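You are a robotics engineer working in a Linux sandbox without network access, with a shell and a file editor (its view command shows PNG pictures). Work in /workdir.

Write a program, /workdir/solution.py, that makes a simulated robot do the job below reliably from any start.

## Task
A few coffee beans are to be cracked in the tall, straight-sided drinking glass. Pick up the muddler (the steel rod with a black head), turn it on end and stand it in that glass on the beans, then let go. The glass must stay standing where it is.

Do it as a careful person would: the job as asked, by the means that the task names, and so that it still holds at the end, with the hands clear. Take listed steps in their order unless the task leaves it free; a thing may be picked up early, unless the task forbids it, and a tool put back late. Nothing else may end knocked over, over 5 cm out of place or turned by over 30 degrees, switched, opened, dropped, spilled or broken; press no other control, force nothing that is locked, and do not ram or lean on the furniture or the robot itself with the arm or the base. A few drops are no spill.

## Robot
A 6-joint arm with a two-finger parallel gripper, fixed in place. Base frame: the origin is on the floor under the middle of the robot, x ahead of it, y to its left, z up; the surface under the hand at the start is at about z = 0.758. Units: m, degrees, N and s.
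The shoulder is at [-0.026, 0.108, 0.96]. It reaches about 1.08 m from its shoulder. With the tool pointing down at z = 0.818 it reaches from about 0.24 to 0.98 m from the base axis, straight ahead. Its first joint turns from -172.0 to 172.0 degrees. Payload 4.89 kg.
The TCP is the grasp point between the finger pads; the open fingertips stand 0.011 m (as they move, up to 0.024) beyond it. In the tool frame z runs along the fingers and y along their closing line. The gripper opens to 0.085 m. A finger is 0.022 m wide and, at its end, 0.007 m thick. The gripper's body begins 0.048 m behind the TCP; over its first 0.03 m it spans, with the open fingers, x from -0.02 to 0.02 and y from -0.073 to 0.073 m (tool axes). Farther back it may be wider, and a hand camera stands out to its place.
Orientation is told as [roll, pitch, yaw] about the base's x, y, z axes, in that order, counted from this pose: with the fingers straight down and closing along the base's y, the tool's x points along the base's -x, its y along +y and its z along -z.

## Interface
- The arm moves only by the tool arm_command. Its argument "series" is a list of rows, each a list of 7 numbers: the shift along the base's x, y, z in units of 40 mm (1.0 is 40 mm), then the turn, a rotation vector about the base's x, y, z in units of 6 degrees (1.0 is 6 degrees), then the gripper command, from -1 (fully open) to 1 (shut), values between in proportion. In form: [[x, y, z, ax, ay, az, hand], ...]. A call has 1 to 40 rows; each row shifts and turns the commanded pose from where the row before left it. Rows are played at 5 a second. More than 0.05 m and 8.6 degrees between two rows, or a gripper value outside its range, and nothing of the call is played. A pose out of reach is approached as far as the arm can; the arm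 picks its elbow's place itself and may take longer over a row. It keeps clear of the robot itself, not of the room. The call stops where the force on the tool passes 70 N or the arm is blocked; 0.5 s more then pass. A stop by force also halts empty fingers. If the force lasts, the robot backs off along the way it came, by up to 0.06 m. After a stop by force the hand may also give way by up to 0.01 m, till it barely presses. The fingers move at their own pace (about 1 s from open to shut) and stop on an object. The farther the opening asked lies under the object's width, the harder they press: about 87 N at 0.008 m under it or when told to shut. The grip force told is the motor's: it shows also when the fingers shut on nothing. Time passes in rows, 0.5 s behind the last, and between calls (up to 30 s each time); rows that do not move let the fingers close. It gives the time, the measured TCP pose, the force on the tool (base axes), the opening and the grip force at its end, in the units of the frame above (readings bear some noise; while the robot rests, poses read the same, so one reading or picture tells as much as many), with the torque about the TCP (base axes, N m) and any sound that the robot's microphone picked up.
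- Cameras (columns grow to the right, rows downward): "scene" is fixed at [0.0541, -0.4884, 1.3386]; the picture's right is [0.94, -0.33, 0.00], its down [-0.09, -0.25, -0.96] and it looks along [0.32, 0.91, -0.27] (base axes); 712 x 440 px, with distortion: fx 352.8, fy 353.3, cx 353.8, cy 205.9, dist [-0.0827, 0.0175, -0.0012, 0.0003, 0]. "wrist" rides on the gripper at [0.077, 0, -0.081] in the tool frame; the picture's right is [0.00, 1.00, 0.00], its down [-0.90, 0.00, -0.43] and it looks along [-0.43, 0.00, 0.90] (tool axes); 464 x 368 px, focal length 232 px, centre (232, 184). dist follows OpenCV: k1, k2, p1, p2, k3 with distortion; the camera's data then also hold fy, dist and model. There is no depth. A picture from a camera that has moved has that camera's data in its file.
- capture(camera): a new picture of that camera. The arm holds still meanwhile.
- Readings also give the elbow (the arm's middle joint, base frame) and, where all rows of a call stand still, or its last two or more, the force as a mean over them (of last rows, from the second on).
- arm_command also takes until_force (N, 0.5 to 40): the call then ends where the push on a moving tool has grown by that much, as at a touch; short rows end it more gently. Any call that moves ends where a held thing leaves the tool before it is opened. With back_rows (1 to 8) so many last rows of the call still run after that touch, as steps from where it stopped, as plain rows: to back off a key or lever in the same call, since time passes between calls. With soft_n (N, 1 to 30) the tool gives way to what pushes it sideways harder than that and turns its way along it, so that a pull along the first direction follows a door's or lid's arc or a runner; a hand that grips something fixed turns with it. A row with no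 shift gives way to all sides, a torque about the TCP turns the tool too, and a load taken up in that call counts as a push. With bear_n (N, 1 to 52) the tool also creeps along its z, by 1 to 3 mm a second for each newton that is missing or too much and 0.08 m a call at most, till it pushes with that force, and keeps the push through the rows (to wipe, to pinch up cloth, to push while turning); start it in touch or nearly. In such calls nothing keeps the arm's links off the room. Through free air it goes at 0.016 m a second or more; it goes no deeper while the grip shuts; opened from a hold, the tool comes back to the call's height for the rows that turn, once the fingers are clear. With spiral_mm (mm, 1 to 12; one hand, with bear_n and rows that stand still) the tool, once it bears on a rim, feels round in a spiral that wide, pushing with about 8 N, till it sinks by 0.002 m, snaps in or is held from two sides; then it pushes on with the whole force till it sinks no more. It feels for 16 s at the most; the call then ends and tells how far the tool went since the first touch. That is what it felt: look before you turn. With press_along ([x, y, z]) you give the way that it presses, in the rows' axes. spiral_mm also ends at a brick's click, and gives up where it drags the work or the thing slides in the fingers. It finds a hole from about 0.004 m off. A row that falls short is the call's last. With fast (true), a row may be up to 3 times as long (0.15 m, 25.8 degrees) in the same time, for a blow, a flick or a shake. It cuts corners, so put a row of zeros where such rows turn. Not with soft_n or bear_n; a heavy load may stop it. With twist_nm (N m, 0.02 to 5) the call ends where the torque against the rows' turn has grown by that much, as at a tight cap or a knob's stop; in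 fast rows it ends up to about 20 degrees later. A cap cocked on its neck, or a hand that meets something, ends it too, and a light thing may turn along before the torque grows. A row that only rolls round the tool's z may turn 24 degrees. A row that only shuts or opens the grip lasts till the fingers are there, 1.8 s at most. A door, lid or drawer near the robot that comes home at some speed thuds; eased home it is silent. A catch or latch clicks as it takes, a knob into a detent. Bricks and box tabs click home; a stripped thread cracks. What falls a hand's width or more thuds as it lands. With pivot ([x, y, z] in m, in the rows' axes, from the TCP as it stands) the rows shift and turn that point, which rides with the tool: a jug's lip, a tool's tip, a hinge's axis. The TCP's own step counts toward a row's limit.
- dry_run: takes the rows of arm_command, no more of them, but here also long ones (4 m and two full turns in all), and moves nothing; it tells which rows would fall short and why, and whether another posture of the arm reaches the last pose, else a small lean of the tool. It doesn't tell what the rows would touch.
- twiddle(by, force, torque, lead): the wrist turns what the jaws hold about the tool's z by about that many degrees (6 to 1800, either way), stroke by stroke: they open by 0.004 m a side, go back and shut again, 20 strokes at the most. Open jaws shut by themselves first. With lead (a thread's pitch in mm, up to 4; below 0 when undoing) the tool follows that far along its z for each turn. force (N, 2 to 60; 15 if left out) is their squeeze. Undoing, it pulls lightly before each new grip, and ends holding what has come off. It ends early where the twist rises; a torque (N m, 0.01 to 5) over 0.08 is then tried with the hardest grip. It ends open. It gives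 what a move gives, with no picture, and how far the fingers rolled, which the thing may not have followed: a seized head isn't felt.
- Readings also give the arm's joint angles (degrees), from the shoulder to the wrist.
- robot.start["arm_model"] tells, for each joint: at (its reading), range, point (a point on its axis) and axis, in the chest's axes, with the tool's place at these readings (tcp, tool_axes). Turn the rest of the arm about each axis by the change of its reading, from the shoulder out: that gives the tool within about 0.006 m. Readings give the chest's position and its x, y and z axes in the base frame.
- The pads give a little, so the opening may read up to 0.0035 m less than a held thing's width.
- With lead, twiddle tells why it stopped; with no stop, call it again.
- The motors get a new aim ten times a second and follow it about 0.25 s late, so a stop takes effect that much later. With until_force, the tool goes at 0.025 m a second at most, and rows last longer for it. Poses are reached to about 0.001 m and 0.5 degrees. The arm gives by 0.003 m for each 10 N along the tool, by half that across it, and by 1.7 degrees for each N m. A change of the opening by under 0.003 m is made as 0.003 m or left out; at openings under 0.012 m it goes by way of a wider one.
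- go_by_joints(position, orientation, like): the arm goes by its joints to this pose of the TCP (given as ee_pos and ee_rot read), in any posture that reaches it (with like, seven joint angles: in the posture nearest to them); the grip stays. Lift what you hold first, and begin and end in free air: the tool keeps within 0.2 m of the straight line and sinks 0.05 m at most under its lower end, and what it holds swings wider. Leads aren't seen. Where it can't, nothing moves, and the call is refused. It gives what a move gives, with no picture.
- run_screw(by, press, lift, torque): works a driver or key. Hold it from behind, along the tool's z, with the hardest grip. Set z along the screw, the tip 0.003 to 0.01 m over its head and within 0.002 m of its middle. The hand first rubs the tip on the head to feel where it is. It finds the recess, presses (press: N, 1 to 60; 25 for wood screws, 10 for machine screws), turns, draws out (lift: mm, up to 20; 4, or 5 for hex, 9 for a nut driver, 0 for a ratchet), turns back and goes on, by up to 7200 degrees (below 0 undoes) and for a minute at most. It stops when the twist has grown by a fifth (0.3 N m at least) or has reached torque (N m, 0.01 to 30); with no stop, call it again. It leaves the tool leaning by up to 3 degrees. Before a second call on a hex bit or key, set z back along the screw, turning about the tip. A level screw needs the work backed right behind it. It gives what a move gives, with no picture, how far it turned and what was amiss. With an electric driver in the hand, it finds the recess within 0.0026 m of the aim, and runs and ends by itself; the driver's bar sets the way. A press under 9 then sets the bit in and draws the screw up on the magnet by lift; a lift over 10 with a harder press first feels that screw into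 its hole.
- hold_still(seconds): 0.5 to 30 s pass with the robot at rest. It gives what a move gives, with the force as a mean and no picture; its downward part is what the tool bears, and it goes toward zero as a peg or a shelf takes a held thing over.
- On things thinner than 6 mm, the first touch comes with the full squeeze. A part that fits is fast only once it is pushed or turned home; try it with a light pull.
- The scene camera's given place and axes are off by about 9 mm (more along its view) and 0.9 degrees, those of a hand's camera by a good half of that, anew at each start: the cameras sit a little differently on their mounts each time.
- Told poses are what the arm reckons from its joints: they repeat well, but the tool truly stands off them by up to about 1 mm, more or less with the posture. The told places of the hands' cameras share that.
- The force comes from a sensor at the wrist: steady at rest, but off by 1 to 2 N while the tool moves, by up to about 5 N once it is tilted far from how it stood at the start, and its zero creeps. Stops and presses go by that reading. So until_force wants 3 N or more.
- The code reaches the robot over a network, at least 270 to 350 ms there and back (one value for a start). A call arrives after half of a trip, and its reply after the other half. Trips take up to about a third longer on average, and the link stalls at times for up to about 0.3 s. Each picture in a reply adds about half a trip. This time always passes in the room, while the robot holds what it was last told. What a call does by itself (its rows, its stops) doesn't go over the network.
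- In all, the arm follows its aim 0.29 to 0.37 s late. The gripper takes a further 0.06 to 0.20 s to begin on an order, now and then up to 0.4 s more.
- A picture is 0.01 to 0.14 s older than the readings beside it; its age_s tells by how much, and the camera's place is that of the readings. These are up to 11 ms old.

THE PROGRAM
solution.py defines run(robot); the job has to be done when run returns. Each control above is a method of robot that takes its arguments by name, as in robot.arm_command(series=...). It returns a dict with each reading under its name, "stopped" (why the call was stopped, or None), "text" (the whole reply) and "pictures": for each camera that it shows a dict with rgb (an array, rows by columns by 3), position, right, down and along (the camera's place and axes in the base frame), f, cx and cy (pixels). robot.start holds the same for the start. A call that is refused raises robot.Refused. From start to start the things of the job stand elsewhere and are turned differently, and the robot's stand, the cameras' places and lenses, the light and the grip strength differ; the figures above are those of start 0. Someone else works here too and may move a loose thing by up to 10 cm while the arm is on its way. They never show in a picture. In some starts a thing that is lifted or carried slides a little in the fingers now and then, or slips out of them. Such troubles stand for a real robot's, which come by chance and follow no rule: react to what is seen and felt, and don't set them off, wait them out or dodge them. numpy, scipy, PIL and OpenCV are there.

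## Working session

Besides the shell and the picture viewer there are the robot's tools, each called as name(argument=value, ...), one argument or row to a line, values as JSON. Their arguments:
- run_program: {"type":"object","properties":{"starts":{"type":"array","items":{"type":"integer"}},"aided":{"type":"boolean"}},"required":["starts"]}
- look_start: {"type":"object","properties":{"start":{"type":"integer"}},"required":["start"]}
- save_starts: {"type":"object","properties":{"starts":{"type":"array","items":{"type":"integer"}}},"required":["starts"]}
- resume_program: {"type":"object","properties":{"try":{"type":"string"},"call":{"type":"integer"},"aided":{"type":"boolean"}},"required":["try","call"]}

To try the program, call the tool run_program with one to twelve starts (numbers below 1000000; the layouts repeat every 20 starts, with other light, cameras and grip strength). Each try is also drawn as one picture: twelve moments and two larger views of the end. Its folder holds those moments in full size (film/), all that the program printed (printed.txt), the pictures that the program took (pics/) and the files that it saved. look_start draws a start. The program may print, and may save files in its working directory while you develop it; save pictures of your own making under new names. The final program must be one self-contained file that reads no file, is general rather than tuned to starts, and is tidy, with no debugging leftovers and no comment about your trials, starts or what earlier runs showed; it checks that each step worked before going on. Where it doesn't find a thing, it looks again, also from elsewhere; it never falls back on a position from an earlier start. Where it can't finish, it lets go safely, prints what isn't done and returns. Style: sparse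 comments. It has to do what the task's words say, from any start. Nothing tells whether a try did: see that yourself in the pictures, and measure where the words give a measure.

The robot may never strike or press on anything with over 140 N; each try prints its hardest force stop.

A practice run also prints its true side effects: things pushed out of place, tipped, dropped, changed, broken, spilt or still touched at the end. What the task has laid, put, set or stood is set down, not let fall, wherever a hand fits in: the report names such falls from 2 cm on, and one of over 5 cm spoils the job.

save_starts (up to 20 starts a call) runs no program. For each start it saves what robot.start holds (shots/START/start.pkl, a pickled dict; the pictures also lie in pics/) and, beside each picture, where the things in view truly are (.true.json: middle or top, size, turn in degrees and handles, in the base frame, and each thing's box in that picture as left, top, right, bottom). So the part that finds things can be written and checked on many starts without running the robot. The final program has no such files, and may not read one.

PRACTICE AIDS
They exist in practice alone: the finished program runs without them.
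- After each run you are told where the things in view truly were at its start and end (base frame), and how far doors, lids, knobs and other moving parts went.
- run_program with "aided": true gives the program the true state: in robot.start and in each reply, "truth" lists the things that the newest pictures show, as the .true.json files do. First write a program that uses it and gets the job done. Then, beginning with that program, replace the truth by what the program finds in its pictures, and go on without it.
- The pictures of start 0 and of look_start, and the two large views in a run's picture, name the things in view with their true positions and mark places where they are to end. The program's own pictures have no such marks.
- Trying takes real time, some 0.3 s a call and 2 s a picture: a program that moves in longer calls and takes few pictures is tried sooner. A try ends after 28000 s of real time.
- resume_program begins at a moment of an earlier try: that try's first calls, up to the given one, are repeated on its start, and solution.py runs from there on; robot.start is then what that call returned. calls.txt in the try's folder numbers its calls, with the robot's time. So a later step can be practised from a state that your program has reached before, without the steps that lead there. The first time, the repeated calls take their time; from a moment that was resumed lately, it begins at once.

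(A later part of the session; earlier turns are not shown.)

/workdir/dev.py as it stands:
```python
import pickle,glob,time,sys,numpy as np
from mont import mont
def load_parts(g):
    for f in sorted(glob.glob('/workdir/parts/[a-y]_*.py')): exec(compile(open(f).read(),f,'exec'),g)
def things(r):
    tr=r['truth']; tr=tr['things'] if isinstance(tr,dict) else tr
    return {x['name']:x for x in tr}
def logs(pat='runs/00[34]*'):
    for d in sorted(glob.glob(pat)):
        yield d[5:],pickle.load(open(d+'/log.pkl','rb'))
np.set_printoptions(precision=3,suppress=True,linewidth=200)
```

```bash
cd /workdir && ./build.sh && wc -l solution.py parts/* && cat build.sh && cat parts/e_job.py
```

```text
  1311 solution.py
    79 parts/a_geom.py
   170 parts/b_view.py
   309 parts/c_find.py
   161 parts/d_arm.py
   561 parts/e_job.py
    31 parts/z_dev.py
  2622 total
#!/bin/bash
cd /workdir
if [ "$1" = final ]; then cat parts/[a-y]_*.py | grep -vE '^\s*note\(' > solution.py; else cat parts/*.py > solution.py; fi
python3 -m py_compile solution.py
# ---------------------------------------------------------------- the job

SLANT = 60.0
SLANT_GRIP = 0.075
NARROW, WIDE = 0.042, 0.052
LOOK_HEIGHT = 0.29
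HIGH_CARRY = 0.28
TIP_CLEARANCE = 0.0025

# Bearing and distance from the arm's base, turn away from that bearing, pitch.
SURVEYS = (
    [(-2, 0.48, 25, 8), (2, 0.60, -10, -18), (30, 0.62, -5, -18), (42, 0.50, 15, -10),
     (52, 0.42, -30, 10), (22, 0.42, 0, 8)],
    [(-20, 0.58, 0, 0), (10, 0.70, 20, -10), (28, 0.72, 0, -5), (48, 0.66, -10, -5),
     (66, 0.45, 0, 5), (35, 0.40, 10, 22), (5, 0.42, -10, 15)],
)


def touch_height(pitch, opening):
    """The TCP's height over a surface that the fingertips touch."""
    lean = np.radians(abs(pitch))
    return fingertip(opening) * np.cos(lean) + 0.011 * np.sin(lean)


class Job:
    def __init__(self, robot):
        self.robot, self.arm, self.linkage = robot, Arm(robot), Linkage(robot.start)
        self.mount, self.table, self.felt_table = np.zeros(6), NOMINAL_TABLE, None
        self.bare = self.glass = self.cup = self.hidden_rim = None
        self.rod_place = self.lost_at = None
        self.views, self.way_back = [], []
        self.missed_grips = 0
        self.upright = False

    # ------------------------------------------------------------ looking

    def view(self):
        picture = self.robot.capture(camera="wrist")["pictures"]["wrist"]
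        return View(picture, self.arm.reading, self.mount)

    def rise(self, height=LOOK_HEIGHT - 0.02):
        missing = self.table + height - self.arm.pose[2]
        if missing > 0.002:
            self.arm.move(moved(self.arm.pose, missing * UP))

    def travel(self, goal):
        """Go to a high pose, rising clear of the things on the table first."""
        self.rise()
        self.arm.move(goal)

    def look_at(self, target, aside=0.0, short=0.1, height=LOOK_HEIGHT):
        away = target - self.linkage.base
        distance = np.clip(np.hypot(*away[:2]) - short, 0.38, 0.74)
        tcp = self.linkage.base + distance * heading(bearing(away) + np.degrees(aside / distance))
        tcp[2] = self.table + height
        ahead = (target - tcp) @ heading(bearing(away)) + 0.08
        pitch = 12.0 - np.degrees(np.arctan2(ahead, tcp[2] + 0.07 - target[2]))
        self.travel(pose(tcp, bearing(away), np.clip(pitch, -30.0, 25.0)))
        return self.view()

    def look_down_on(self, place, short=0.01):
        """Three steep views of something upright, with the fingers out of the way."""
        self.rise()
        self.arm.opening = OPEN
        target = at_height(place, self.table + GLASS_HEIGHT)
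        return [self.look_at(target, aside, short, 0.35) for aside in (-0.06, 0.06, 0.0)]

    def survey(self, stations):
        views = []
        if abs(bearing(self.arm.pose) - stations[-1][0]) < abs(bearing(self.arm.pose) - stations[0][0]):
            stations = stations[::-1]
        for towards, distance, turn, pitch in stations:
            tcp = at_height(self.linkage.base + distance * heading(towards), self.table + 0.33)
            self.travel(pose(tcp, towards + turn, pitch))
            views.append(self.view())
            self.arm.opening = OPEN
        return views

    def measure_table(self):
        for stations in SURVEYS:
            self.views += self.survey(stations)
            found = calibrate(self.views)
            if found is not None:
                self.mount, self.table, level = found
                self.felt_table = self.table
                self.bare = bare_table(self.views, self.table, level)
                note("table", self.mount, self.table, len(level))
                return
        raise Trouble("the table top was not found")

    def searches(self):
        yield self.views
        for stations in SURVEYS:
            self.views = self.survey(stations)
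            yield self.views

    def confirm_glass(self, place):
        """Look from several sides until two sightings agree."""
        for aside in (0.0, 0.07, -0.07):
            view = self.look_at(place + GLASS_HEIGHT / 2 * UP, aside)
            foot, sure = find_glass(view, self.table, place)
            if sure and flat_distance(foot, place) < 0.01:
                self.glass = foot
                return True
            if foot is not None:
                place = foot
        return False

    def locate_glass(self):
        if self.glass is not None and self.confirm_glass(self.glass):
            return
        for views in self.searches():
            for foot, rim, beans in glass_guesses(views, self.table, count=3):
                on_table = WORKSPACE.read(self.bare, foot[None])[0] > -0.2
                if on_table and rim + 0.4 * beans > 0.3 and self.confirm_glass(foot):
                    return
        raise Missing("the glass was not found standing")

    def confirm_rod(self, place):
        for aside in (0.0, -0.08):
            view = self.look_at(at_height(place, self.table), aside)
            rod = find_lying_rod(view, self.table, place)
            if rod is not None and flat_distance(rod.middle, self.linkage.base) < 1.0:
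                self.rod_place = rod.middle
                self.cup = find_cup([view], self.table, rod.middle)
                return rod
        return None

    def locate_rod(self):
        rod = None if self.rod_place is None else self.confirm_rod(self.rod_place)
        if rod is not None:
            return rod
        for views in self.searches():
            tried = []
            for guess in rod_guesses(views, self.table):
                if all(flat_distance(guess.middle, place) > 0.08 for place in tried):
                    tried.append(guess.middle)
                    rod = self.confirm_rod(guess.middle)
                    if rod is not None:
                        return rod
        raise Missing("the muddler was not found")

    def look_closely(self, rod, above):
        """The rod as it lies just before the grip, once it is seen to be at rest."""
        self.arm.move(moved(above, (self.table + 0.22 - above[2]) * UP), above)
        before = rod
        for _ in range(8):
            now = find_lying_rod(self.view(), self.table, rod.middle)
            if now is None:
                self.missed_grips += 1
                raise Trouble("the muddler does not show under the hand")
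            self.rod_place = now.middle
            if flat_distance(now.middle, rod.middle) > 0.025 or now.axis @ rod.axis < 0.98:
                raise Trouble("the muddler is no longer where it was")
            if abs((now.middle - before.middle) @ np.cross(UP, now.axis)) < 0.002:
                return now
            before = now
        raise Trouble("the muddler keeps moving")

    # ------------------------------------------------------------ planning

    def gaps(self, spheres):
        return (gap_to_vessel(spheres, self.glass, GLASS_RADIUS, GLASS_HEIGHT),
                gap_to_vessel(spheres, self.cup, CUP_RADIUS, CUP_HEIGHT))

    def room(self, poses, opening):
        """The least gap from hand and arm to the vessels; far below zero if out of reach."""
        least = np.inf
        for at in poses:
            links = self.linkage.spheres(at)
            if links is None:
                return -1.0
            least = min(least, *self.gaps(np.vstack([links, hand_spheres(at, opening)])))
        return least

    def grip_pose(self, rod, along, pitch, flip=0.0, opening=NARROW):
        tcp = at_height(rod.at(along), self.felt_table + touch_height(pitch, opening))
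        return pose(tcp, bearing(rod.axis) + flip, pitch)

    def slant_pose(self, rod):
        return self.grip_pose(rod, SLANT_GRIP, SLANT, opening=WIDE)

    def plan_grip(self, rod):
        """Place, pitch and flip of a grip from above; among other things, near the free end."""
        depths = WORKSPACE.read(self.bare, rod.points())
        liked = -0.01 if depths.min() > 0 else 0.055 * np.sign(depths[-1] - depths[0])
        options = []
        for flip in (0.0, 180.0):
            outward = heading(bearing(rod.axis) + flip) @ heading(bearing(rod.middle))
            for along in (-0.058, -0.035, -0.01, 0.025, 0.058, 0.08):
                for pitch in (-24.0, -8.0, 8.0, 24.0):
                    at = self.grip_pose(rod, along, pitch, flip)
                    room = self.room([moved(at, h * UP) for h in (0.0, 0.19)], NARROW)
                    merit = (8 * min(room, 0.015) + 0.3 * min(room, 0.06) - abs(along - liked)
                             - 0.002 * abs(pitch + 8 * outward) + 0.05 * outward)
                    if room > -0.004:
                        options.append((merit, along, pitch, flip))
        if not options:
            raise Trouble("there is no room to grip the muddler")
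        options.sort(reverse=True)
        note("grip", options[:3])
        return options[self.missed_grips // 2 % len(options)][1:]

    def slant_spheres(self, rod):
        """The parts of hand and arm that come low over the table in the slanted grip."""
        at = self.slant_pose(rod)
        links = self.linkage.spheres(at)
        if links is None or (links[:, 2] - links[:, 3]).min() < self.table + 0.05:
            return None
        spheres = np.vstack([links, hand_spheres(at, WIDE)])
        return spheres[spheres[:, 2] - spheres[:, 3] < self.table + 0.19]

    def slant_margins(self, points, spheres):
        """Bare table round the rod and round the low parts, and the gap from both to the glass."""
        around = WORKSPACE.read(self.bare, points).min()
        behind = (WORKSPACE.read(self.bare, spheres) - spheres[:, 3]).min()
        both = np.vstack([spheres, np.insert(points, 3, 0.05, axis=1)])
        return around, behind, gap_to_vessel(both, self.glass, GLASS_RADIUS, np.inf)

    def can_slant(self, rod, spare=0.0):
        skew = abs(wrap(bearing(rod.axis) - bearing(rod.middle - self.linkage.base)))
        spheres = self.slant_spheres(rod) if skew < 90 else None
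        if spheres is None:
            return False
        around, behind, glass = self.slant_margins(rod.points(), spheres)
        if around < 4 * spare - 0.02 or behind < spare or glass < 0.025 + spare:
            return False
        return self.room(self.turn_on_end(self.slant_pose(rod), 0.03)[::5], WIDE) > 0.02 + spare

    def plan_spot(self, rod):
        """Where and how to lay the rod so that it can be taken at a slant."""
        base, options = self.linkage.base, []
        for distance in np.arange(0.34, 0.61, 0.02):
            for skew in range(-80, 81, 10):
                ahead = Rod(base + [distance, 0.0, self.table + ROD_RADIUS], heading(skew))
                spheres = self.slant_spheres(ahead)
                for towards in () if spheres is None else range(-12, 70, 3):
                    turn = Rotation.from_euler("z", towards, degrees=True).as_matrix()
                    spot = Rod(ahead.middle - base, ahead.axis).in_base(base, turn)
                    turned = np.column_stack([base + (spheres[:, :3] - base) @ turn.T, spheres[:, 3]])
                    around, behind, glass = self.slant_margins(spot.points(), turned)
                    merit = (3 * min(around, 0.06) + 0.5 * min(around, 0.13)
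                             + 3 * min(behind, 0.03) + 0.7 * min(behind, 0.06)
                             + 2 * min(glass, 0.07) + 0.5 * min(glass, 0.13) - 0.0001 * abs(skew)
                             - 0.06 * flat_distance(spot.middle, rod.middle) + 0.01 * spot.axis @ rod.axis)
                    options.append((merit, spot))
        for _, spot in sorted(options, key=lambda option: -option[0])[:200]:
            if self.can_slant(spot, spare=0.015):
                note("spot", spot.middle, bearing(spot.axis), np.array(self.slant_margins(spot.points(), self.slant_spheres(spot))))
                return spot
        raise Trouble("there is no free spot to lay the muddler on")

    def way_out(self, rod):
        """Along the rod toward the bare table."""
        depths = WORKSPACE.read(self.bare, rod.points())
        return rod.axis if depths[-1] > depths[0] else -rod.axis

    def strays(self, rods, out, spread):
        """Whether a rod's track leads among other things, or sideways before it is out of them."""
        depths, shifts = WORKSPACE.read(self.bare, rods), rods - rods[0]
        sideways = np.abs(shifts @ np.cross(UP, out)) > spread * shifts @ out + 0.01
        deeper = depths < np.minimum(depths[0], 0) - 0.02
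        return (deeper | (sideways & (depths < -0.03))).any()

    def rate_carry(self, way, held, out):
        """The cost of a way and the height it needs, should the rod sag in the fingers."""
        track = way[:1] + steps(way[0], way[1:], 0.025, 10.0, ease=False)
        rods = np.array([held.in_base(*frame(at)).points() for at in track])
        if self.strays(rods, out, 1.0):
            return np.inf, HIGH_CARRY
        sag = 0.42 * (held.points() @ held.axis) * np.sign(held.middle @ held.axis)
        sagging = np.vstack([*rods, *(rods - np.outer(sag, UP))])
        spheres = np.vstack([hand_spheres(at, 2 * ROD_RADIUS) for at in track]
                            + [np.insert(sagging, 3, 0.016, axis=1)])
        cost = 0.25 * sum(flat_distance(a, b) for a, b in zip(way, way[1:]))
        for foot, wide in ((self.glass, 0.12), (self.cup, 0.085)):
            if foot is not None:
                cost -= min(np.linalg.norm((rods - foot)[..., :2], axis=-1).min(), wide)
        blind = self.cup is None and self.strays(rods, out, 0.25)
        for lift in (0.2,) if blind else (0.06, 0.1, 0.14, 0.2):
            to_glass, to_cup = self.gaps(spheres + [0, 0, lift, 0])
            if to_glass > 0.025 and to_cup > 0.018:
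                return cost + lift - min(to_glass, 0.05) - min(to_cup, 0.03), lift
        return np.inf, HIGH_CARRY

    def plan_carry(self, start, end, rod):
        """A low way that draws the rod out from among the other things and round the vessels."""
        held, out = rod.in_tool(*frame(start)), self.way_out(rod)
        best = (np.inf, HIGH_CARRY, [start, end])
        for pulled in (moved(start, distance * out) for distance in (0.0, 0.06, 0.09, 0.12, 0.15)):
            for detour in [np.zeros(3), *(0.1 * circle(36)), *(0.22 * circle(36))]:
                way = [start, pulled, moved(pulled, detour), end]
                cost, lift = self.rate_carry(way, held, out)
                if cost < best[0] and self.room([moved(at, lift * UP) for at in way], 0.025) > 0.01:
                    best = (cost, lift, way)
        _, lift, way = best
        note("carry", lift, way[1] - start, way[-2] - way[1])
        return [moved(at, lift * UP) for at in way]

    def turn_on_end(self, at, clearance):
        """From the slanted grip to upright, the head staying just over the table."""
        angles = 45.0 * (1 - np.cos(np.linspace(0, np.pi, 21)))
        return [at + [0, 0, clearance + 0.19 * np.sin(np.radians(a)), 0, -a] for a in angles]

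    def pose_for(self, held, head, yaw):
        """The pose that holds the rod upright with its head at that point."""
        pitch = -np.degrees(np.arctan2(-held.axis[0], -held.axis[2]))
        return pose(head - tool_axes(yaw, pitch) @ held.head, yaw, pitch)

    def plan_approach(self, held, foot, side):
        """The yaw to work at over the glass, and a pose short of it that shows all of it."""
        over = foot + (GLASS_HEIGHT + 0.05) * UP
        for skew in (0, 25, -25, 50, -50, 80, -80):
            yaw = bearing(foot - self.linkage.base) + skew
            short = over - 0.085 * heading(yaw) + side * 0.065 * heading(yaw + 90)
            poses = [self.pose_for(held, head, yaw) for head in (short, over, foot)]
            if all(self.linkage.spheres(at) is not None for at in poses):
                return yaw, poses[0]
        raise Trouble("the glass is out of reach")

    # ------------------------------------------------------------ handling

    def grip(self, at):
        """Feel for the surface with the fingers astride the rod, then shut them."""
        arm = self.arm
        arm.move(moved(at, (arm.pose[2] - at[2]) * UP), moved(at, 0.055 * UP))
        if not arm.lower(at[2] + 0.007, at[2] - 0.012):
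            raise Trouble("no surface was felt beside the muddler")
        error = arm.pose[2] - at[2]
        note("touch", error)
        if error < 0.007:
            self.felt_table += error
        elif self.missed_grips < 1:
            self.missed_grips += 1
            raise Trouble("the fingers met something above the table")
        arm.move(moved(at, (error + TIP_CLEARANCE) * UP))
        self.shut_fingers()

    def shut_fingers(self):
        arm, opening = self.arm, self.arm.opening
        arm.set_fingers(0.0)
        if not arm.grips_rod():
            arm.set_fingers(opening)
            self.missed_grips += 1
            raise Trouble("the fingers missed the muddler")
        arm.holding, self.missed_grips, self.views = True, 0, []

    def lay_down(self, lowest):
        self.arm.opening = self.arm.reading["gripper_width"] - 0.0025
        self.arm.lower(lowest + 0.008, lowest)
        self.arm.let_go(WIDE)

    def lay_on_bare_table(self, rod):
        arm, spot, grip = self.arm, self.plan_spot(rod), self.plan_grip(rod)
        arm.opening = NARROW
        flip = grip[-1]
        above = moved(self.grip_pose(rod, 0.058 if flip else -0.058, -8.0, flip), 0.12 * UP)
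        if self.room([above], NARROW) < 0.02:
            above = moved(above, 0.07 * UP)
        rod = self.look_closely(rod, above)
        start, end = (moved(self.grip_pose(r, *grip), TIP_CLEARANCE * UP) for r in (rod, spot))
        route = self.plan_carry(start, end, rod)
        self.grip(self.grip_pose(rod, *grip))
        end = moved(self.grip_pose(spot, *grip), TIP_CLEARANCE * UP)
        self.way_back = [route[-1]]
        arm.move(moved(arm.pose, 0.01 * UP), *route, moved(end, 0.04 * UP))
        self.lay_down(end[2] + 0.0015)
        self.rod_place = spot.middle

    def take_upright(self, rod):
        """Grip the steel end at a slant and turn the rod on end; gives it in the tool's frame."""
        arm = self.arm
        arm.opening = WIDE
        rod = self.look_closely(rod, pose(rod.at(0.04) + 0.14 * UP, bearing(rod.axis), 15.0))
        try:
            self.grip(self.slant_pose(rod))
        except Blocked:
            from_wrist = np.linalg.norm(WORKSPACE.xy - rod.at(0.33)[:2], axis=-1)
            self.bare = np.minimum(self.bare, from_wrist - 0.04)
            raise
        tcp, tool = frame(arm.pose)
        gripped = Rod(at_height(rod.middle, self.felt_table + ROD_RADIUS), rod.axis).in_tool(tcp, tool)
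        self.way_back = self.turn_on_end(arm.pose, 0.08)[::-4]
        turn = self.turn_on_end(arm.pose, 0.035)
        arm.follow(steps(arm.pose, turn[:1], 0.015) + turn)
        return gripped

    def take_standing(self, rod):
        """Grip a rod that has landed on its head; gives it in the tool's frame."""
        arm, towards = self.arm, bearing(rod.middle - self.linkage.base)
        rod = Rod(at_height(rod.middle, self.felt_table + ROD_LENGTH / 2), UP)
        at = pose(rod.at(SLANT_GRIP), towards, SLANT - 90.0)
        self.travel(moved(at, 0.09 * UP))
        if arm.lower(at[2], at[2]):
            raise Trouble("the fingers met the muddler's end")
        self.shut_fingers()
        arm.move(moved(at, 0.01 * UP))
        return rod.in_tool(*frame(at))

    def aim_over_glass(self, gripped):
        """Bring the head over the middle of the rim, both seen in the same pictures."""
        arm, held, place = self.arm, gripped, self.glass
        for side in (1, -1) * 3:
            yaw, short = self.plan_approach(held, place, side)
            arm.move(moved(arm.pose, max(short[2] - arm.pose[2], 0) * UP), short)
            self.upright = True
            view = self.view()
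            foot, sure = find_glass(view, self.table, place)
            seen = find_held_rod(view, gripped)
            ready = sure and seen is not None and flat_distance(foot, place) < 0.02
            held, place = seen or held, self.glass if foot is None else foot
            if sure:
                self.glass = foot
            if ready:
                arm.move(self.pose_for(held, foot + (GLASS_HEIGHT + 0.035) * UP, yaw))
                centred = self.centre_in_rim(gripped, held, yaw, GLASS_HEIGHT + 0.025)
                if centred is not None:
                    return centred, yaw
        raise Trouble("the muddler's head could not be lined up with the glass")

    def centre_in_rim(self, gripped, held, yaw, height):
        """Where the rim is hidden, go on only once a side view has shown the glass unmoved."""
        view = self.view()
        foot = track_rim([view], self.table, self.glass)
        if foot is not None:
            self.glass = foot
        elif self.hidden_rim is None or flat_distance(self.hidden_rim, self.glass) > 0.005:
            self.hidden_rim = self.glass
            return None
        held = find_held_rod(view, gripped) or held
        self.arm.move(self.pose_for(held, self.glass + height * UP, yaw))
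        return held

    def lower_onto_beans(self, gripped):
        arm, inside = self.arm, GLASS_HEIGHT - 0.035
        for _ in range(3):
            held, yaw = self.aim_over_glass(gripped)
            z = self.pose_for(held, self.glass + inside * UP, yaw)[2]
            if arm.lower(z, z):
                continue
            held = self.centre_in_rim(gripped, held, yaw, inside)
            if held is None:
                continue
            z = self.pose_for(held, at_height(self.glass, self.felt_table + GLASS_FLOOR), yaw)[2]
            last = np.inf
            while arm.lower(z + 0.015, z - 0.02, force=3.0, creep=0.001):
                early = arm.pose[2] - z
                note("floor", early)
                if early < 0.012 or (last - early < 0.002 and early < 0.05):
                    return
                if last - early < 0.002:
                    break
                last = early
                arm.move(moved(arm.pose, 0.003 * UP))
        raise Trouble("the muddler did not come to rest on the beans")

    def withdraw(self):
        """Open, and draw the fingers back along themselves."""
        self.arm.let_go(OPEN)
        self.arm.move(moved(self.arm.pose, -0.09 * frame(self.arm.pose)[1][:, 2]))
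        self.upright = False

    def await_rest(self, view):
        """Wait until nothing stirs in the mouth of the glass."""
        for _ in range(10):
            self.arm.wait(2.0)
            before, view = view, self.view()
            if not stirs(before, view, self.glass + GLASS_HEIGHT * UP):
                return

    def is_done(self):
        for short in (0.01, -0.07):
            views = self.look_down_on(self.glass, short)
            foot = track_rim(views, self.table, self.glass)
            if foot is not None and rod_stands_in(views, foot):
                self.await_rest(views[-1])
                return True
        return False

    def put_back(self):
        arm = self.arm
        self.rise(0.4 if self.upright else 0.23)
        first = self.way_back[0]
        arm.move(moved(first, (arm.pose[2] - first[2]) * UP), *self.way_back)
        self.upright = False
        self.lay_down(self.felt_table + touch_height(arm.pose[4], NARROW) + 0.004)

    def free_hand(self):
        """After a failed step: lay down what is still held and open the fingers."""
        arm = self.arm
        if arm.opening >= NARROW:
            return
        if arm.holding:
            with suppress(Slipped):
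                self.put_back()
        self.rod_place = arm.pose[:3]
        if arm.pose[2] > self.table + GLASS_HEIGHT:
            self.lost_at = self.rod_place
        if self.upright:
            self.withdraw()
        arm.opening = max(arm.opening, NARROW)

    def take_rod(self):
        """The rod held upright, in the tool's frame; None if it had to be laid elsewhere first."""
        if self.lost_at is not None:
            views = self.look_down_on(self.lost_at, short=0.07)
            rod = find_standing_rod(views, self.table, self.lost_at)
            if rod is not None:
                return self.take_standing(rod)
        rod = self.locate_rod()
        self.lost_at = None
        if self.can_slant(rod):
            return self.take_upright(rod)
        self.lay_on_bare_table(rod)
        return None

    def attempt(self):
        self.locate_glass()
        if self.lost_at is not None and flat_distance(self.lost_at, self.glass) < 0.06:
            if self.is_done():
                return True
        gripped = self.take_rod()
        if gripped is None:
            return False
        self.lower_onto_beans(gripped)
        self.withdraw()
        self.rod_place = self.lost_at = self.glass
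        if not self.is_done():
            raise Trouble("the muddler does not show in the glass")
        return True

    def work(self):
        self.measure_table()
        problems = []
        for _ in range(12):
            try:
                if self.attempt():
                    return
            except Missing:
                raise
            except Trouble as trouble:
                problems.append(str(trouble))
                if problems.count(str(trouble)) > 4:
                    raise
                print(f"Trying again: {trouble}.")
                self.free_hand()
        raise Trouble(problems[-1] if problems else "the muddler would not lie still on the table")


def run(robot):
    job = Job(robot)
    try:
        job.work()
        print("The muddler stands in the glass.")
    except Trouble as trouble:
        print(f"Not done: the muddler does not stand in the glass, since {trouble}.")
        try:
            job.free_hand()
            job.rise()
        except Trouble as further:
            print(f"The hand could not be drawn clear: {further}.")
```

run_program(
  starts=[504,603,604,612,615,601,608,614,617,619,606,618],
  aided=true,
)

```text
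start 504: the program ran to its end; ended at 134 s after 60 calls; force stops 0; side effects: none; picture: runs/016_start504/film.png
truly, at the start (base frame, m): steel muddler middle [0.762, 0.475, 0.767], turned -68.0 degrees; serving glass top [0.482, 0.324, 0.769], turned -100.0 degrees; tall glass middle [0.482, 0.324, 0.83], turned -100.0 degrees; drawstring middle [0.472, 0.618, 0.762]; cloth bag middle [0.573, 0.623, 0.785]; round wooden board middle [0.623, 0.599, 0.767], turned -45.0 degrees; tare button middle [0.429, 0.715, 0.771], slid to -0.0 (shut 0.0, open 0.001); clear plastic cup middle [0.809, 0.399, 0.804], turned -25.0 degrees; kitchen scale middle [0.474, 0.795, 0.767], turned -61.0 degrees
truly, at the end (base frame, m): steel muddler middle [0.489, 0.334, 0.874], turned -145.0 degrees; serving glass top [0.483, 0.325, 0.769], turned -100.0 degrees; tall glass middle [0.483, 0.325, 0.83], turned -100.0 degrees
truly, parts that move: tare button slides from 0 (shut) to 1 (open) mm: -0 at the start, -0 to -0 on the way, -0 at the end; wire clasp turns from 0 (shut) to 100 (open) degrees: -0 at the start, -0 to -0 on the way, -0 at the end; swing stopper turns from 0 (shut) to 110 (open) degrees: 0 at the start, 0 to 0 on the way, 0 at the end
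The muddler stands in the glass.

start 603: the program ran to its end; ended at 131 s after 61 calls; force stops 0; side effects: none; picture: runs/016_start603/film.png
truly, at the start (base frame, m): steel muddler middle [0.792, 0.5, 0.768], turned -71.0 degrees; tall glass middle [0.492, 0.33, 0.83], turned 124.0 degrees
truly, at the end (base frame, m): steel muddler middle [0.483, 0.321, 0.877], turned -146.0 degrees; tall glass middle [0.492, 0.33, 0.83], turned 124.0 degrees
The muddler stands in the glass.

start 604: the program ran to its end; ended at 128 s after 59 calls; force stops 0; side effects: none; picture: runs/016_start604/film.png
truly, at the start (base frame, m): steel muddler middle [0.762, 0.475, 0.767], turned -68.0 degrees
truly, at the end (base frame, m): steel muddler middle [0.476, 0.315, 0.874], turned -111.0 degrees; tall glass middle [0.482, 0.324, 0.83], turned -99.0 degrees
truly, parts that move: tare button slides from 0 (shut) to 1 (open) mm: -0 at the start, -0 to -0 on the way, -0 at the end
The muddler stands in the glass.

start 612: the program ran to its end; ended at 132 s after 59 calls; force stops 0; side effects: none; picture: runs/016_start612/film.png
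truly, at the start (base frame, m): steel muddler middle [0.735, 0.426, 0.777], turned -72.0 degrees; serving glass top [0.448, 0.298, 0.778], turned 58.0 degrees; tall glass middle [0.448, 0.298, 0.839], turned 58.0 degrees; drawstring middle [0.459, 0.592, 0.772]; tare button middle [0.423, 0.692, 0.781], slid to -0.0 (shut 0.0, open 0.001); cloth bag middle [0.559, 0.588, 0.795]; milk frother middle [0.326, 0.8, 0.787], turned -27.0 degrees; power button middle [0.383, 0.779, 0.781], slid to -0.0 (shut 0.0, open 0.001); frother button middle [0.337, 0.811, 0.8], slid to -0.0 (shut 0.0, open 0.001)
truly, at the end (base frame, m): steel muddler middle [0.455, 0.31, 0.886], turned -131.0 degrees; tall glass middle [0.448, 0.298, 0.839], turned 58.0 degrees
truly, parts that move: tare button slides from 0 (shut) to 1 (open) mm: -0 at the start, -0 to -0 on the way, -0 at the end; power button slides from 0 (shut) to 1 (open) mm: -0 at the start, -0 to -0 on the way, -0 at the end; frother button slides from 0 (shut) to 1 (open) mm: -0 at the start, -0 to -0 on the way, -0 at the end
The muddler stands in the glass.

start 615: the program ran to its end; ended at 132 s after 60 calls; force stops 0; side effects: none; picture: runs/016_start615/film.png
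truly, at the start (base frame, m): steel muddler middle [0.76, 0.513, 0.77], turned -64.0 degrees; serving glass top [0.537, 0.375, 0.772], turned -10.0 degrees; tall glass middle [0.537, 0.375, 0.833], turned -10.0 degrees; clear plastic cup middle [0.812, 0.441, 0.807], turned -21.0 degrees
truly, at the end (base frame, m): steel muddler middle [0.549, 0.372, 0.878], turned -114.0 degrees; serving glass top [0.538, 0.375, 0.772], turned -11.0 degrees; tall glass middle [0.538, 0.375, 0.833], turned -11.0 degrees; clear plastic cup middle [0.812, 0.441, 0.807], turned -21.0 degrees; cloth bag middle [0.561, 0.648, 0.788]; filter lid middle [0.934, 0.44, 0.979], turned -41.0 degrees; drawstring middle [0.461, 0.637, 0.765]; round wooden board middle [0.613, 0.628, 0.77], turned -41.0 degrees
truly, parts that move: tare button slides from 0 (shut) to 1 (open) mm: -0 at the start, -0 to -0 on the way, -0 at the end
The muddler stands in the glass.

start 601: the program ran to its end; ended at 134 s after 59 calls; force stops 0; side effects: none; picture: runs/016_start601/film.png
truly, at the start (base frame, m): steel muddler middle [0.786, 0.398, 0.768], turned -74.0 degrees; serving glass top [0.579, 0.226, 0.769], turned -127.0 degrees; tall glass middle [0.579, 0.226, 0.83], turned -127.0 degrees
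truly, at the end (base frame, m): steel muddler middle [0.59, 0.227, 0.875], turned -138.0 degrees; serving glass top [0.579, 0.226, 0.769], turned -127.0 degrees; tall glass middle [0.579, 0.226, 0.83], turned -127.0 degrees; filter lid middle [0.944, 0.295, 0.977], turned -51.0 degrees; clear plastic cup middle [0.825, 0.318, 0.804], turned -31.0 degrees; coffee drip filter middle [0.944, 0.295, 0.92], turned -51.0 degrees; filter plate middle [0.944, 0.295, 0.877], turned -51.0 degrees
The muddler stands in the glass.

start 608: the program ran to its end; ended at 135 s after 62 calls; force stops 0; side effects: none; picture: runs/016_start608/film.png
truly, at the start (base frame, m): steel muddler middle [0.729, 0.512, 0.77], turned -63.0 degrees; serving glass top [0.599, 0.303, 0.771], turned 56.0 degrees; tall glass middle [0.599, 0.303, 0.832], turned 56.0 degrees; clear plastic cup middle [0.783, 0.44, 0.807], turned -20.0 degrees
truly, at the end (base frame, m): steel muddler middle [0.588, 0.297, 0.879], turned -152.0 degrees; serving glass top [0.599, 0.303, 0.771], turned 56.0 degrees; tall glass middle [0.599, 0.303, 0.832], turned 56.0 degrees; filter lid middle [0.904, 0.44, 0.979], turned -40.0 degrees; clear plastic cup middle [0.783, 0.44, 0.807], turned -20.0 degrees; coffee drip filter middle [0.904, 0.44, 0.923], turned -40.0 degrees; filter plate middle [0.904, 0.44, 0.879], turned -40.0 degrees
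The muddler stands in the glass.

start 614: the program ran to its end; ended at 134 s after 59 calls; force stops 0; side effects: none; picture: runs/016_start614/film.png
truly, at the start (base frame, m): steel muddler middle [0.776, 0.508, 0.771], turned -65.0 degrees; serving glass top [0.593, 0.256, 0.772], turned 118.0 degrees; tall glass middle [0.593, 0.256, 0.833], turned 118.0 degrees; drawstring middle [0.48, 0.638, 0.766]; tare button middle [0.432, 0.732, 0.775], slid to -0.0 (shut 0.0, open 0.001); cloth bag middle [0.58, 0.647, 0.789]
truly, at the end (base frame, m): steel muddler middle [0.578, 0.253, 0.881], turned -139.0 degrees; serving glass top [0.593, 0.256, 0.772], turned 117.0 degrees; tall glass middle [0.593, 0.256, 0.833], turned 117.0 degrees; filter lid middle [0.948, 0.43, 0.98], turned -42.0 degrees; clear plastic cup middle [0.827, 0.434, 0.808], turned -22.0 degrees
truly, parts that move: tare button slides from 0 (shut) to 1 (open) mm: -0 at the start, -0 to -0 on the way, -0 at the end
The muddler stands in the glass.

start 617: the program ran to its end; ended at 137 s after 59 calls; force stops 0; side effects: none; picture: runs/016_start617/film.png
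truly, at the start (base frame, m): steel muddler middle [0.815, 0.368, 0.772], turned -74.0 degrees; serving glass top [0.793, -0.028, 0.773], turned -5.0 degrees; drawstring middle [0.544, 0.544, 0.767]; cloth bag middle [0.644, 0.537, 0.79]; tare button middle [0.511, 0.645, 0.776], slid to -0.0 (shut 0.0, open 0.001); round wooden board middle [0.692, 0.507, 0.772], turned -51.0 degrees; power button middle [0.475, 0.733, 0.776], slid to -0.0 (shut 0.0, open 0.001); kitchen scale middle [0.565, 0.719, 0.771], turned -67.0 degrees; milk frother middle [0.419, 0.756, 0.782], turned -29.0 degrees
truly, at the end (base frame, m): steel muddler middle [0.806, -0.028, 0.881], turned -165.0 degrees; serving glass top [0.794, -0.029, 0.773], turned -5.0 degrees; tall glass middle [0.794, -0.029, 0.834], turned -5.0 degrees; filter lid middle [0.973, 0.264, 0.981], turned -51.0 degrees; blue-handled spoon middle [1.062, -0.047, 0.847], turned 129.0 degrees; grey plastic tub middle [0.995, -0.165, 0.82], turned -51.0 degrees; coffee drip filter middle [0.973, 0.264, 0.925], turned -51.0 degrees; long steel spoon middle [1.069, -0.088, 0.827], turned -51.0 degrees; filter plate middle [0.973, 0.264, 0.881], turned -51.0 degrees; green plastic spoon middle [1.082, -0.026, 0.836], turned 129.0 degrees; dish rack middle [1.068, -0.19, 0.832], turned -51.0 degrees; clear plastic cup middle [0.853, 0.287, 0.809], turned -31.0 degrees
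truly, parts that move: tare button slides from 0 (shut) to 1 (open) mm: -0 at the start, -0 to -0 on the way, -0 at the end; power button slides from 0 (shut) to 1 (open) mm: -0 at the start, -0 to -0 on the way, -0 at the end
The muddler stands in the glass.

start 619: the program ran to its end; ended at 132 s after 60 calls; force stops 0; side effects: none; picture: runs/016_start619/film.png
truly, at the start (base frame, m): steel muddler middle [0.808, 0.481, 0.78], turned -70.0 degrees; serving glass top [0.759, 0.061, 0.782], turned -66.0 degrees; tall glass middle [0.759, 0.061, 0.843], turned -66.0 degrees; clear plastic cup middle [0.852, 0.404, 0.817], turned -27.0 degrees
truly, at the end (base frame, m): steel muddler middle [0.772, 0.064, 0.887], turned -179.0 degrees; serving glass top [0.762, 0.062, 0.782], turned -66.0 degrees; tall glass middle [0.762, 0.062, 0.843], turned -66.0 degrees; grey plastic tub middle [1.028, -0.036, 0.828], turned -47.0 degrees; filter lid middle [0.973, 0.389, 0.989], turned -47.0 degrees; blue-handled spoon middle [1.086, 0.087, 0.855], turned 133.0 degrees; coffee drip filter middle [0.973, 0.389, 0.933], turned -47.0 degrees; long steel spoon middle [1.096, 0.046, 0.836], turned -47.0 degrees
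The muddler stands in the glass.

start 606: the program ran to its end; ended at 138 s after 62 calls; force stops 0; side effects: none; picture: runs/016_start606/film.png
truly, at the start (base frame, m): steel muddler middle [0.76, 0.432, 0.78], turned -69.0 degrees; serving glass top [0.859, 0.104, 0.782], turned 56.0 degrees; clear plastic cup middle [0.805, 0.354, 0.817], turned -27.0 degrees; tall glass middle [0.859, 0.104, 0.843], turned 56.0 degrees; filter lid middle [0.926, 0.341, 0.989], turned -47.0 degrees; coffee drip filter middle [0.926, 0.341, 0.933], turned -47.0 degrees; filter plate middle [0.926, 0.341, 0.89], turned -47.0 degrees
truly, at the end (base frame, m): steel muddler middle [0.87, 0.111, 0.889], turned -173.0 degrees; serving glass top [0.859, 0.104, 0.782], turned 56.0 degrees; tall glass middle [0.859, 0.104, 0.843], turned 56.0 degrees; filter lid middle [0.926, 0.341, 0.989], turned -47.0 degrees; coffee drip filter middle [0.926, 0.341, 0.933], turned -47.0 degrees; cork stopper middle [1.069, 0.288, 0.994], turned -47.0 degrees; blue-handled spoon middle [1.04, 0.039, 0.855], turned 133.0 degrees; filter plate middle [0.926, 0.341, 0.89], turned -47.0 degrees; long steel spoon middle [1.05, -0.002, 0.836], turned -47.0 degrees; grey plastic tub middle [0.983, -0.085, 0.828], turned -47.0 degrees; clear plastic cup middle [0.805, 0.354, 0.817], turned -27.0 degrees; measuring jug middle [0.908, 0.333, 0.826], turned -157.0 degrees; green plastic spoon middle [1.058, 0.061, 0.845], turned 133.0 degrees; plastic tumbler middle [1.131, 0.361, 1.135], turned -47.0 degrees; corked glass bottle middle [1.069, 0.288, 0.875], turned -47.0 degrees; plastic tumbler middle [1.059, 0.438, 1.135], turned -47.0 degrees
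The muddler stands in the glass.

start 618: the program ran to its end; ended at 136 s after 59 calls; force stops 0; side effects: none; picture: runs/016_start618/film.png
truly, at the start (base frame, m): steel muddler middle [0.781, 0.497, 0.764], turned -70.0 degrees; serving glass top [0.687, 0.32, 0.766], turned 128.0 degrees
truly, at the end (base frame, m): steel muddler middle [0.695, 0.33, 0.872], turned -155.0 degrees; tall glass middle [0.689, 0.322, 0.827], turned 128.0 degrees; filter lid middle [0.945, 0.404, 0.974], turned -47.0 degrees; coffee drip filter middle [0.945, 0.404, 0.917], turned -47.0 degrees; clear plastic cup middle [0.825, 0.419, 0.801], turned -27.0 degrees; filter plate middle [0.945, 0.404, 0.874], turned -47.0 degrees; measuring jug middle [0.927, 0.397, 0.811], turned -157.0 degrees; plastic tumbler middle [1.011, 0.573, 1.12], turned -47.0 degrees; syrup cap middle [1.013, 0.518, 0.931], turned -41.0 degrees; carton cap middle [0.951, 0.606, 0.946], turned -29.0 degrees; carton cap middle [0.892, 0.644, 0.931], turned -27.0 degrees; cork stopper middle [1.088, 0.35, 0.978], turned -47.0 degrees; plastic tumbler middle [1.079, 0.5, 1.12], turned -47.0 degrees
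The muddler stands in the glass.
```

```bash
cd /workdir && cat parts/a_geom.py parts/d_arm.py parts/z_dev.py; cat summ.py
```

```text
"""Stand the muddler, head down, in the tall glass.

The muddler is lifted out from between its neighbours and laid on bare table. There it is taken
again at a slant by its steel end, so that the fingers stay above the rim and the hand camera sees
both the head and the glass. It is then turned on end, lowered until it touches, and let go.
"""
from contextlib import suppress

import cv2
import numpy as np
from scipy import ndimage
from scipy.optimize import least_squares
from scipy.spatial.transform import Rotation

UP = np.array([0.0, 0.0, 1.0])
TOOL_DOWN = np.diag([-1.0, 1.0, -1.0])
OPEN = 0.085
NOMINAL_TABLE = 0.758

ROD_LENGTH, ROD_RADIUS = 0.21, 0.0125
HEAD_LENGTH, HEAD_RADIUS = 0.023, 0.012
GLASS_HEIGHT, GLASS_RADIUS, GLASS_FLOOR = 0.15, 0.0305, 0.014
CUP_HEIGHT, CUP_RADIUS = 0.098, 0.044


class Trouble(Exception):
    """A step did not work out."""


class Blocked(Trouble):
    """The arm met something that was not known to be there."""


class Slipped(Trouble):
    """The muddler left the fingers."""


class Missing(Trouble):
    """A thing was not found from any side."""


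def heading(degrees):
    return np.array([np.cos(np.radians(degrees)), np.sin(np.radians(degrees)), 0.0])


def bearing(vector):
    return float(np.degrees(np.arctan2(vector[1], vector[0])))


def wrap(degrees):
    return (degrees + 180.0) % 360.0 - 180.0


def unit(vector):
    return vector / np.linalg.norm(vector, axis=-1, keepdims=True)


def at_height(point, z):
    return np.array([point[0], point[1], z])


def flat_distance(a, b):
    return float(np.hypot(a[0] - b[0], a[1] - b[1]))


def tool_axes(yaw, pitch=0.0, roll=0.0):
    return Rotation.from_euler("xyz", [roll, pitch, yaw], degrees=True).as_matrix() @ TOOL_DOWN


def tool_pose(reading):
    roll, pitch, yaw = reading["ee_rot"]
    return np.array(reading["ee_pos"], float), tool_axes(yaw, pitch, roll)


def fingertip(opening):
    """How far the fingertips stand beyond the TCP."""
    return float(np.interp(opening, [0.02, 0.042, 0.06, OPEN], [0.024, 0.022, 0.019, 0.011]))


# ---------------------------------------------------------------- the arm

def pose(point, yaw, pitch):
    """A pose is [x, y, z, yaw, pitch], the yaw counted so that the wrist does not wind up."""
    straight = bearing(point) - 10.0
    return np.array([*point[:3], straight + wrap(yaw - straight), pitch])


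def moved(start, shift):
    return start + np.append(shift, [0.0, 0.0])


def frame(at):
    return at[:3], tool_axes(at[3], at[4])


def steps(start, goals, stride=0.036, turn=6.5, ease=True):
    path = []
    for goal in goals:
        gap = goal - start
        count = int(np.ceil(max(np.linalg.norm(gap[:3]) / stride, np.hypot(*gap[3:]) / turn, 1)))
        shares = np.ones(count)
        if ease and count > 1:
            shares = np.array([0.33, 0.67, *shares[2:], 0.67, 0.33])
        path += [start + gap * share for share in np.cumsum(shares) / shares.sum()]
        start = goal
    return path


def hand_spheres(at, opening):
    """The hand with its camera, as rows of centre and radius."""
    half = opening / 2
    finger = np.array([[0, half + 0.004, 0.01, 0.013], [0, half + 0.017, -0.025, 0.02],
                       [0, 0.05, -0.06, 0.023], [0, 0.04, -0.09, 0.025]])
    spheres = np.vstack([finger, finger * [1, -1, 1, 1], [0, 0, -0.1, 0.043], [0, 0, -0.15, 0.046],
                         [0, 0, -0.2, 0.05], [0.077, 0, -0.09, 0.035]])
    tcp, tool = frame(at)
    return np.column_stack([tcp + spheres[:, :3] @ tool.T, spheres[:, 3]])


def gap_to_vessel(spheres, foot, radius, height):
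    if foot is None:
        return np.inf
    beside = np.linalg.norm(spheres[:, :2] - foot[:2], axis=1) - radius
    above = spheres[:, 2] - foot[2] - height
    return float((np.hypot(np.maximum(beside, 0), np.maximum(above, 0)) - spheres[:, 3]).min())


class Linkage:
    """The arm's geometry, to tell what it reaches and where its links then are."""

    def __init__(self, start):
        model = start["arm_model"]
        origin, axes = np.array(start["chest position"]), np.array(start["chest axes"])
        self.rest, self.limits = np.radians(model["at"]), np.radians(model["range"])
        self.points = origin + np.array(model["point"] + [model["tcp"]]) @ axes
        self.axes = np.array(model["axis"]) @ axes
        self.tool = tool_pose(start)[1]
        self.base = at_height(self.points[0], 0.0)

    def forward(self, angles):
        points, axes, tool = self.points.copy(), self.axes.copy(), self.tool
        for k, change in enumerate(angles - self.rest):
            turn = cv2.Rodrigues(axes[k] * change)[0]
            points[k:] = points[k] + (points[k:] - points[k]) @ turn.T
            axes[k:], tool = axes[k:] @ turn.T, turn @ tool
        return points, axes, tool

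    def spheres(self, at):
        """The forearm and wrist as rows of centre and radius; None if the pose is out of reach."""
        tcp, wanted = frame(at)
        angles = self.rest.copy()
        for _ in range(40):
            points, axes, tool = self.forward(angles)
            error = np.append(tcp - points[-1], Rotation.from_matrix(wanted @ tool.T).as_rotvec())
            if np.linalg.norm(error) < 5e-4:
                break
            jacobian = np.vstack([np.cross(axes, points[-1] - points[:-1]).T, axes.T])
            step = jacobian.T @ np.linalg.solve(jacobian @ jacobian.T + 1e-4 * np.eye(6), error)
            angles += step * min(1.0, 0.25 / np.abs(step).max())
        else:
            return None
        room = np.minimum(angles - self.limits[:, 0], self.limits[:, 1] - angles)
        if room[np.ptp(self.limits, axis=1) > 0].min() < np.radians(10):
            return None
        links = [np.linspace(points[k], points[k + 1], 6) for k in (3, 4)]
        links.append(np.linspace(points[5], points[6] - 0.1 * wanted[:, 2], 3))
        return np.insert(np.vstack(links), 3, 0.065, axis=1)


class Arm:
    def __init__(self, robot):
        self.robot, self.reading = robot, robot.start
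        self.opening, self.holding = OPEN, False
        self.take_measured_pose()

    def take_measured_pose(self):
        _, pitch, yaw = self.reading["ee_rot"]
        self.aim = tool_pose(self.reading)
        self.pose = pose(self.aim[0], yaw, pitch)

    def play(self, path, **guard):
        """Follow the poses; tells why the arm was stopped on its way, if it was."""
        for first in range(0, len(path), 40):
            rows, (tcp, tool) = [], self.aim
            for at in path[first:first + 40]:
                turn = Rotation.from_matrix(frame(at)[1] @ tool.T).as_rotvec(degrees=True)
                row = [*(at[:3] - tcp) / 0.04, *turn / 6.0, 1 - 2 * self.opening / OPEN]
                rows.append([float(value) for value in row])
                tcp, tool = frame(at)
            try:
                self.reading = self.robot.arm_command(series=rows, **guard)
            except self.robot.Refused as refusal:
                raise Trouble(f"a move was refused: {refusal}")
            self.aim, self.pose = (tcp, tool), at
            stopped = self.reading["stopped"]
            if stopped and self.holding:
                self.wait(0.5)
            short = np.linalg.norm(tcp - self.reading["ee_pos"]) > 0.006
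            if stopped or short:
                self.take_measured_pose()
            if self.holding and self.reading["gripper_width"] < 0.012:
                self.holding = False
                raise Slipped("the muddler slipped out of the fingers")
            if stopped and "blocked" in stopped:
                raise Blocked("the arm met something")
            if stopped:
                return stopped
            if short:
                raise Trouble("the arm fell short of a pose")
        return None

    def wait(self, seconds):
        self.reading = self.robot.hold_still(seconds=seconds)

    def follow(self, path):
        stopped = self.play(path)
        if stopped:
            raise Trouble(f"a move was cut short: {stopped}")

    def move(self, *goals):
        self.follow(steps(self.pose, goals))

    def lower(self, slow_from, lowest, force=4.0, creep=0.0015):
        """Go straight down until something is touched; tells whether it was."""
        brake, end = (moved(self.pose, min(z - self.pose[2], 0.0) * UP) for z in (slow_from, lowest))
        path = steps(self.pose, [brake], 0.005, ease=False) + steps(brake, [end], creep, ease=False)
        return bool(self.play(path, until_force=force))

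    def set_fingers(self, *openings):
        for self.opening in openings:
            self.follow([self.pose])

    def grips_rod(self):
        return 0.016 < self.reading["gripper_width"] < 0.029

    def let_go(self, opening):
        self.holding = False
        self.set_fingers(0.03, opening)




import pickle as _pk, traceback as _tb
np.set_printoptions(precision=4, suppress=True, linewidth=200, legacy='1.25')
_out=None; _log=[]; _run=run
def note(*a):
    print(*[round(float(x),4) if isinstance(x,(float,np.floating)) else x for x in a],file=_out,flush=True); _log.append(('note',a,None))
class _Proxy:
    def __init__(s,r): s.r=r; s.start=r.start; s.Refused=r.Refused; s.last=r.start
    def arm_command(s,**k):
        r=s.r.arm_command(**k); s.last=r
        print('  move',len(k['series']),*[r[k] for k in('t','ee_pos','ee_rot','force','gripper_width','finger_force')],(r['stopped'] or '')[:110],{k:v for k,v in r.items() if k not in s.start and not any(w in k for w in('joints','mean','stopped in'))} or '',file=_out,flush=True)
        return r
    def hold_still(s,**k):
        r=s.r.hold_still(**k); s.last=r; print('  hold',r['t'],r['force'],r['gripper_width'],file=_out,flush=True); return r
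    def capture(s,**k):
        r=s.r.capture(**k); tag=[f.name for f in _tb.extract_stack() if f.name not in('view','look_at','capture')][-1]; _log.append((tag,r,s.last))
        tr=r.get('truth') or []; tr=tr['things'] if isinstance(tr,dict) else tr
        print('cap',tag,*[(t.get('centre') or t.get('top'),t['yaw'],t.get('tilt')) for t in tr if t['name'] in('steel muddler','serving glass')],file=_out,flush=True)
        return r
_play=Arm.play
def _p(s,path,**g):
    a=s.pose; h=s.holding
    try: return _play(s,path,**g)
    finally: _log.append(('note',('path',[a]+[p for p in path if not g or p[2]>=s.pose[2]],s.opening,h,[f.name for f in _tb.extract_stack() if f.name not in('_p','move','follow','lower','travel','set_fingers','let_go')][-1]),None))
Arm.play=_p
def run(robot):
    global _out
    _out=open('trace.txt','w'); _log.clear(); _log.append(('start',robot.start,robot.start))
    try: _run(_Proxy(robot))
    finally: _pk.dump(_log,open('log.pkl','wb'))
from dev import *
import os,re
for d,log in logs('runs/'+sys.argv[1]+'*'):
    first={}; moved={}
    for tag,r,_ in log:
        if tag=='note' or not r.get('truth'): continue
        for n,t in things(r).items():
            p=np.array(t.get('centre') or t.get('top'))
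            if n in first and n not in('steel muddler','plastic tumbler','carton cap') and np.linalg.norm(p-first[n])>0.003 and n not in moved: moved[n]=(tag,(p-first[n]).round(3).tolist())
            first.setdefault(n,p)
    held=[(round(a[1],1),round(a[2][0]),round(a[3],2)) for tag,a,_ in log if tag=='note' and a[0]=='held']
    tr=open('runs/'+d+'/trace.txt').read()
    pr=open('runs/'+d+'/printed.txt').read().replace('The muddler stands in the glass.','OK').replace('\n',' ')
    print(d,moved or '',' '.join('%g/%g/%g'%h for h in held),'fl',re.findall(r'floor (\S+)',tr),'st',re.findall(r'stands (\S+)',tr),set(re.findall(r"\{'([^']*)'",tr)) or '',pr[:400])
```

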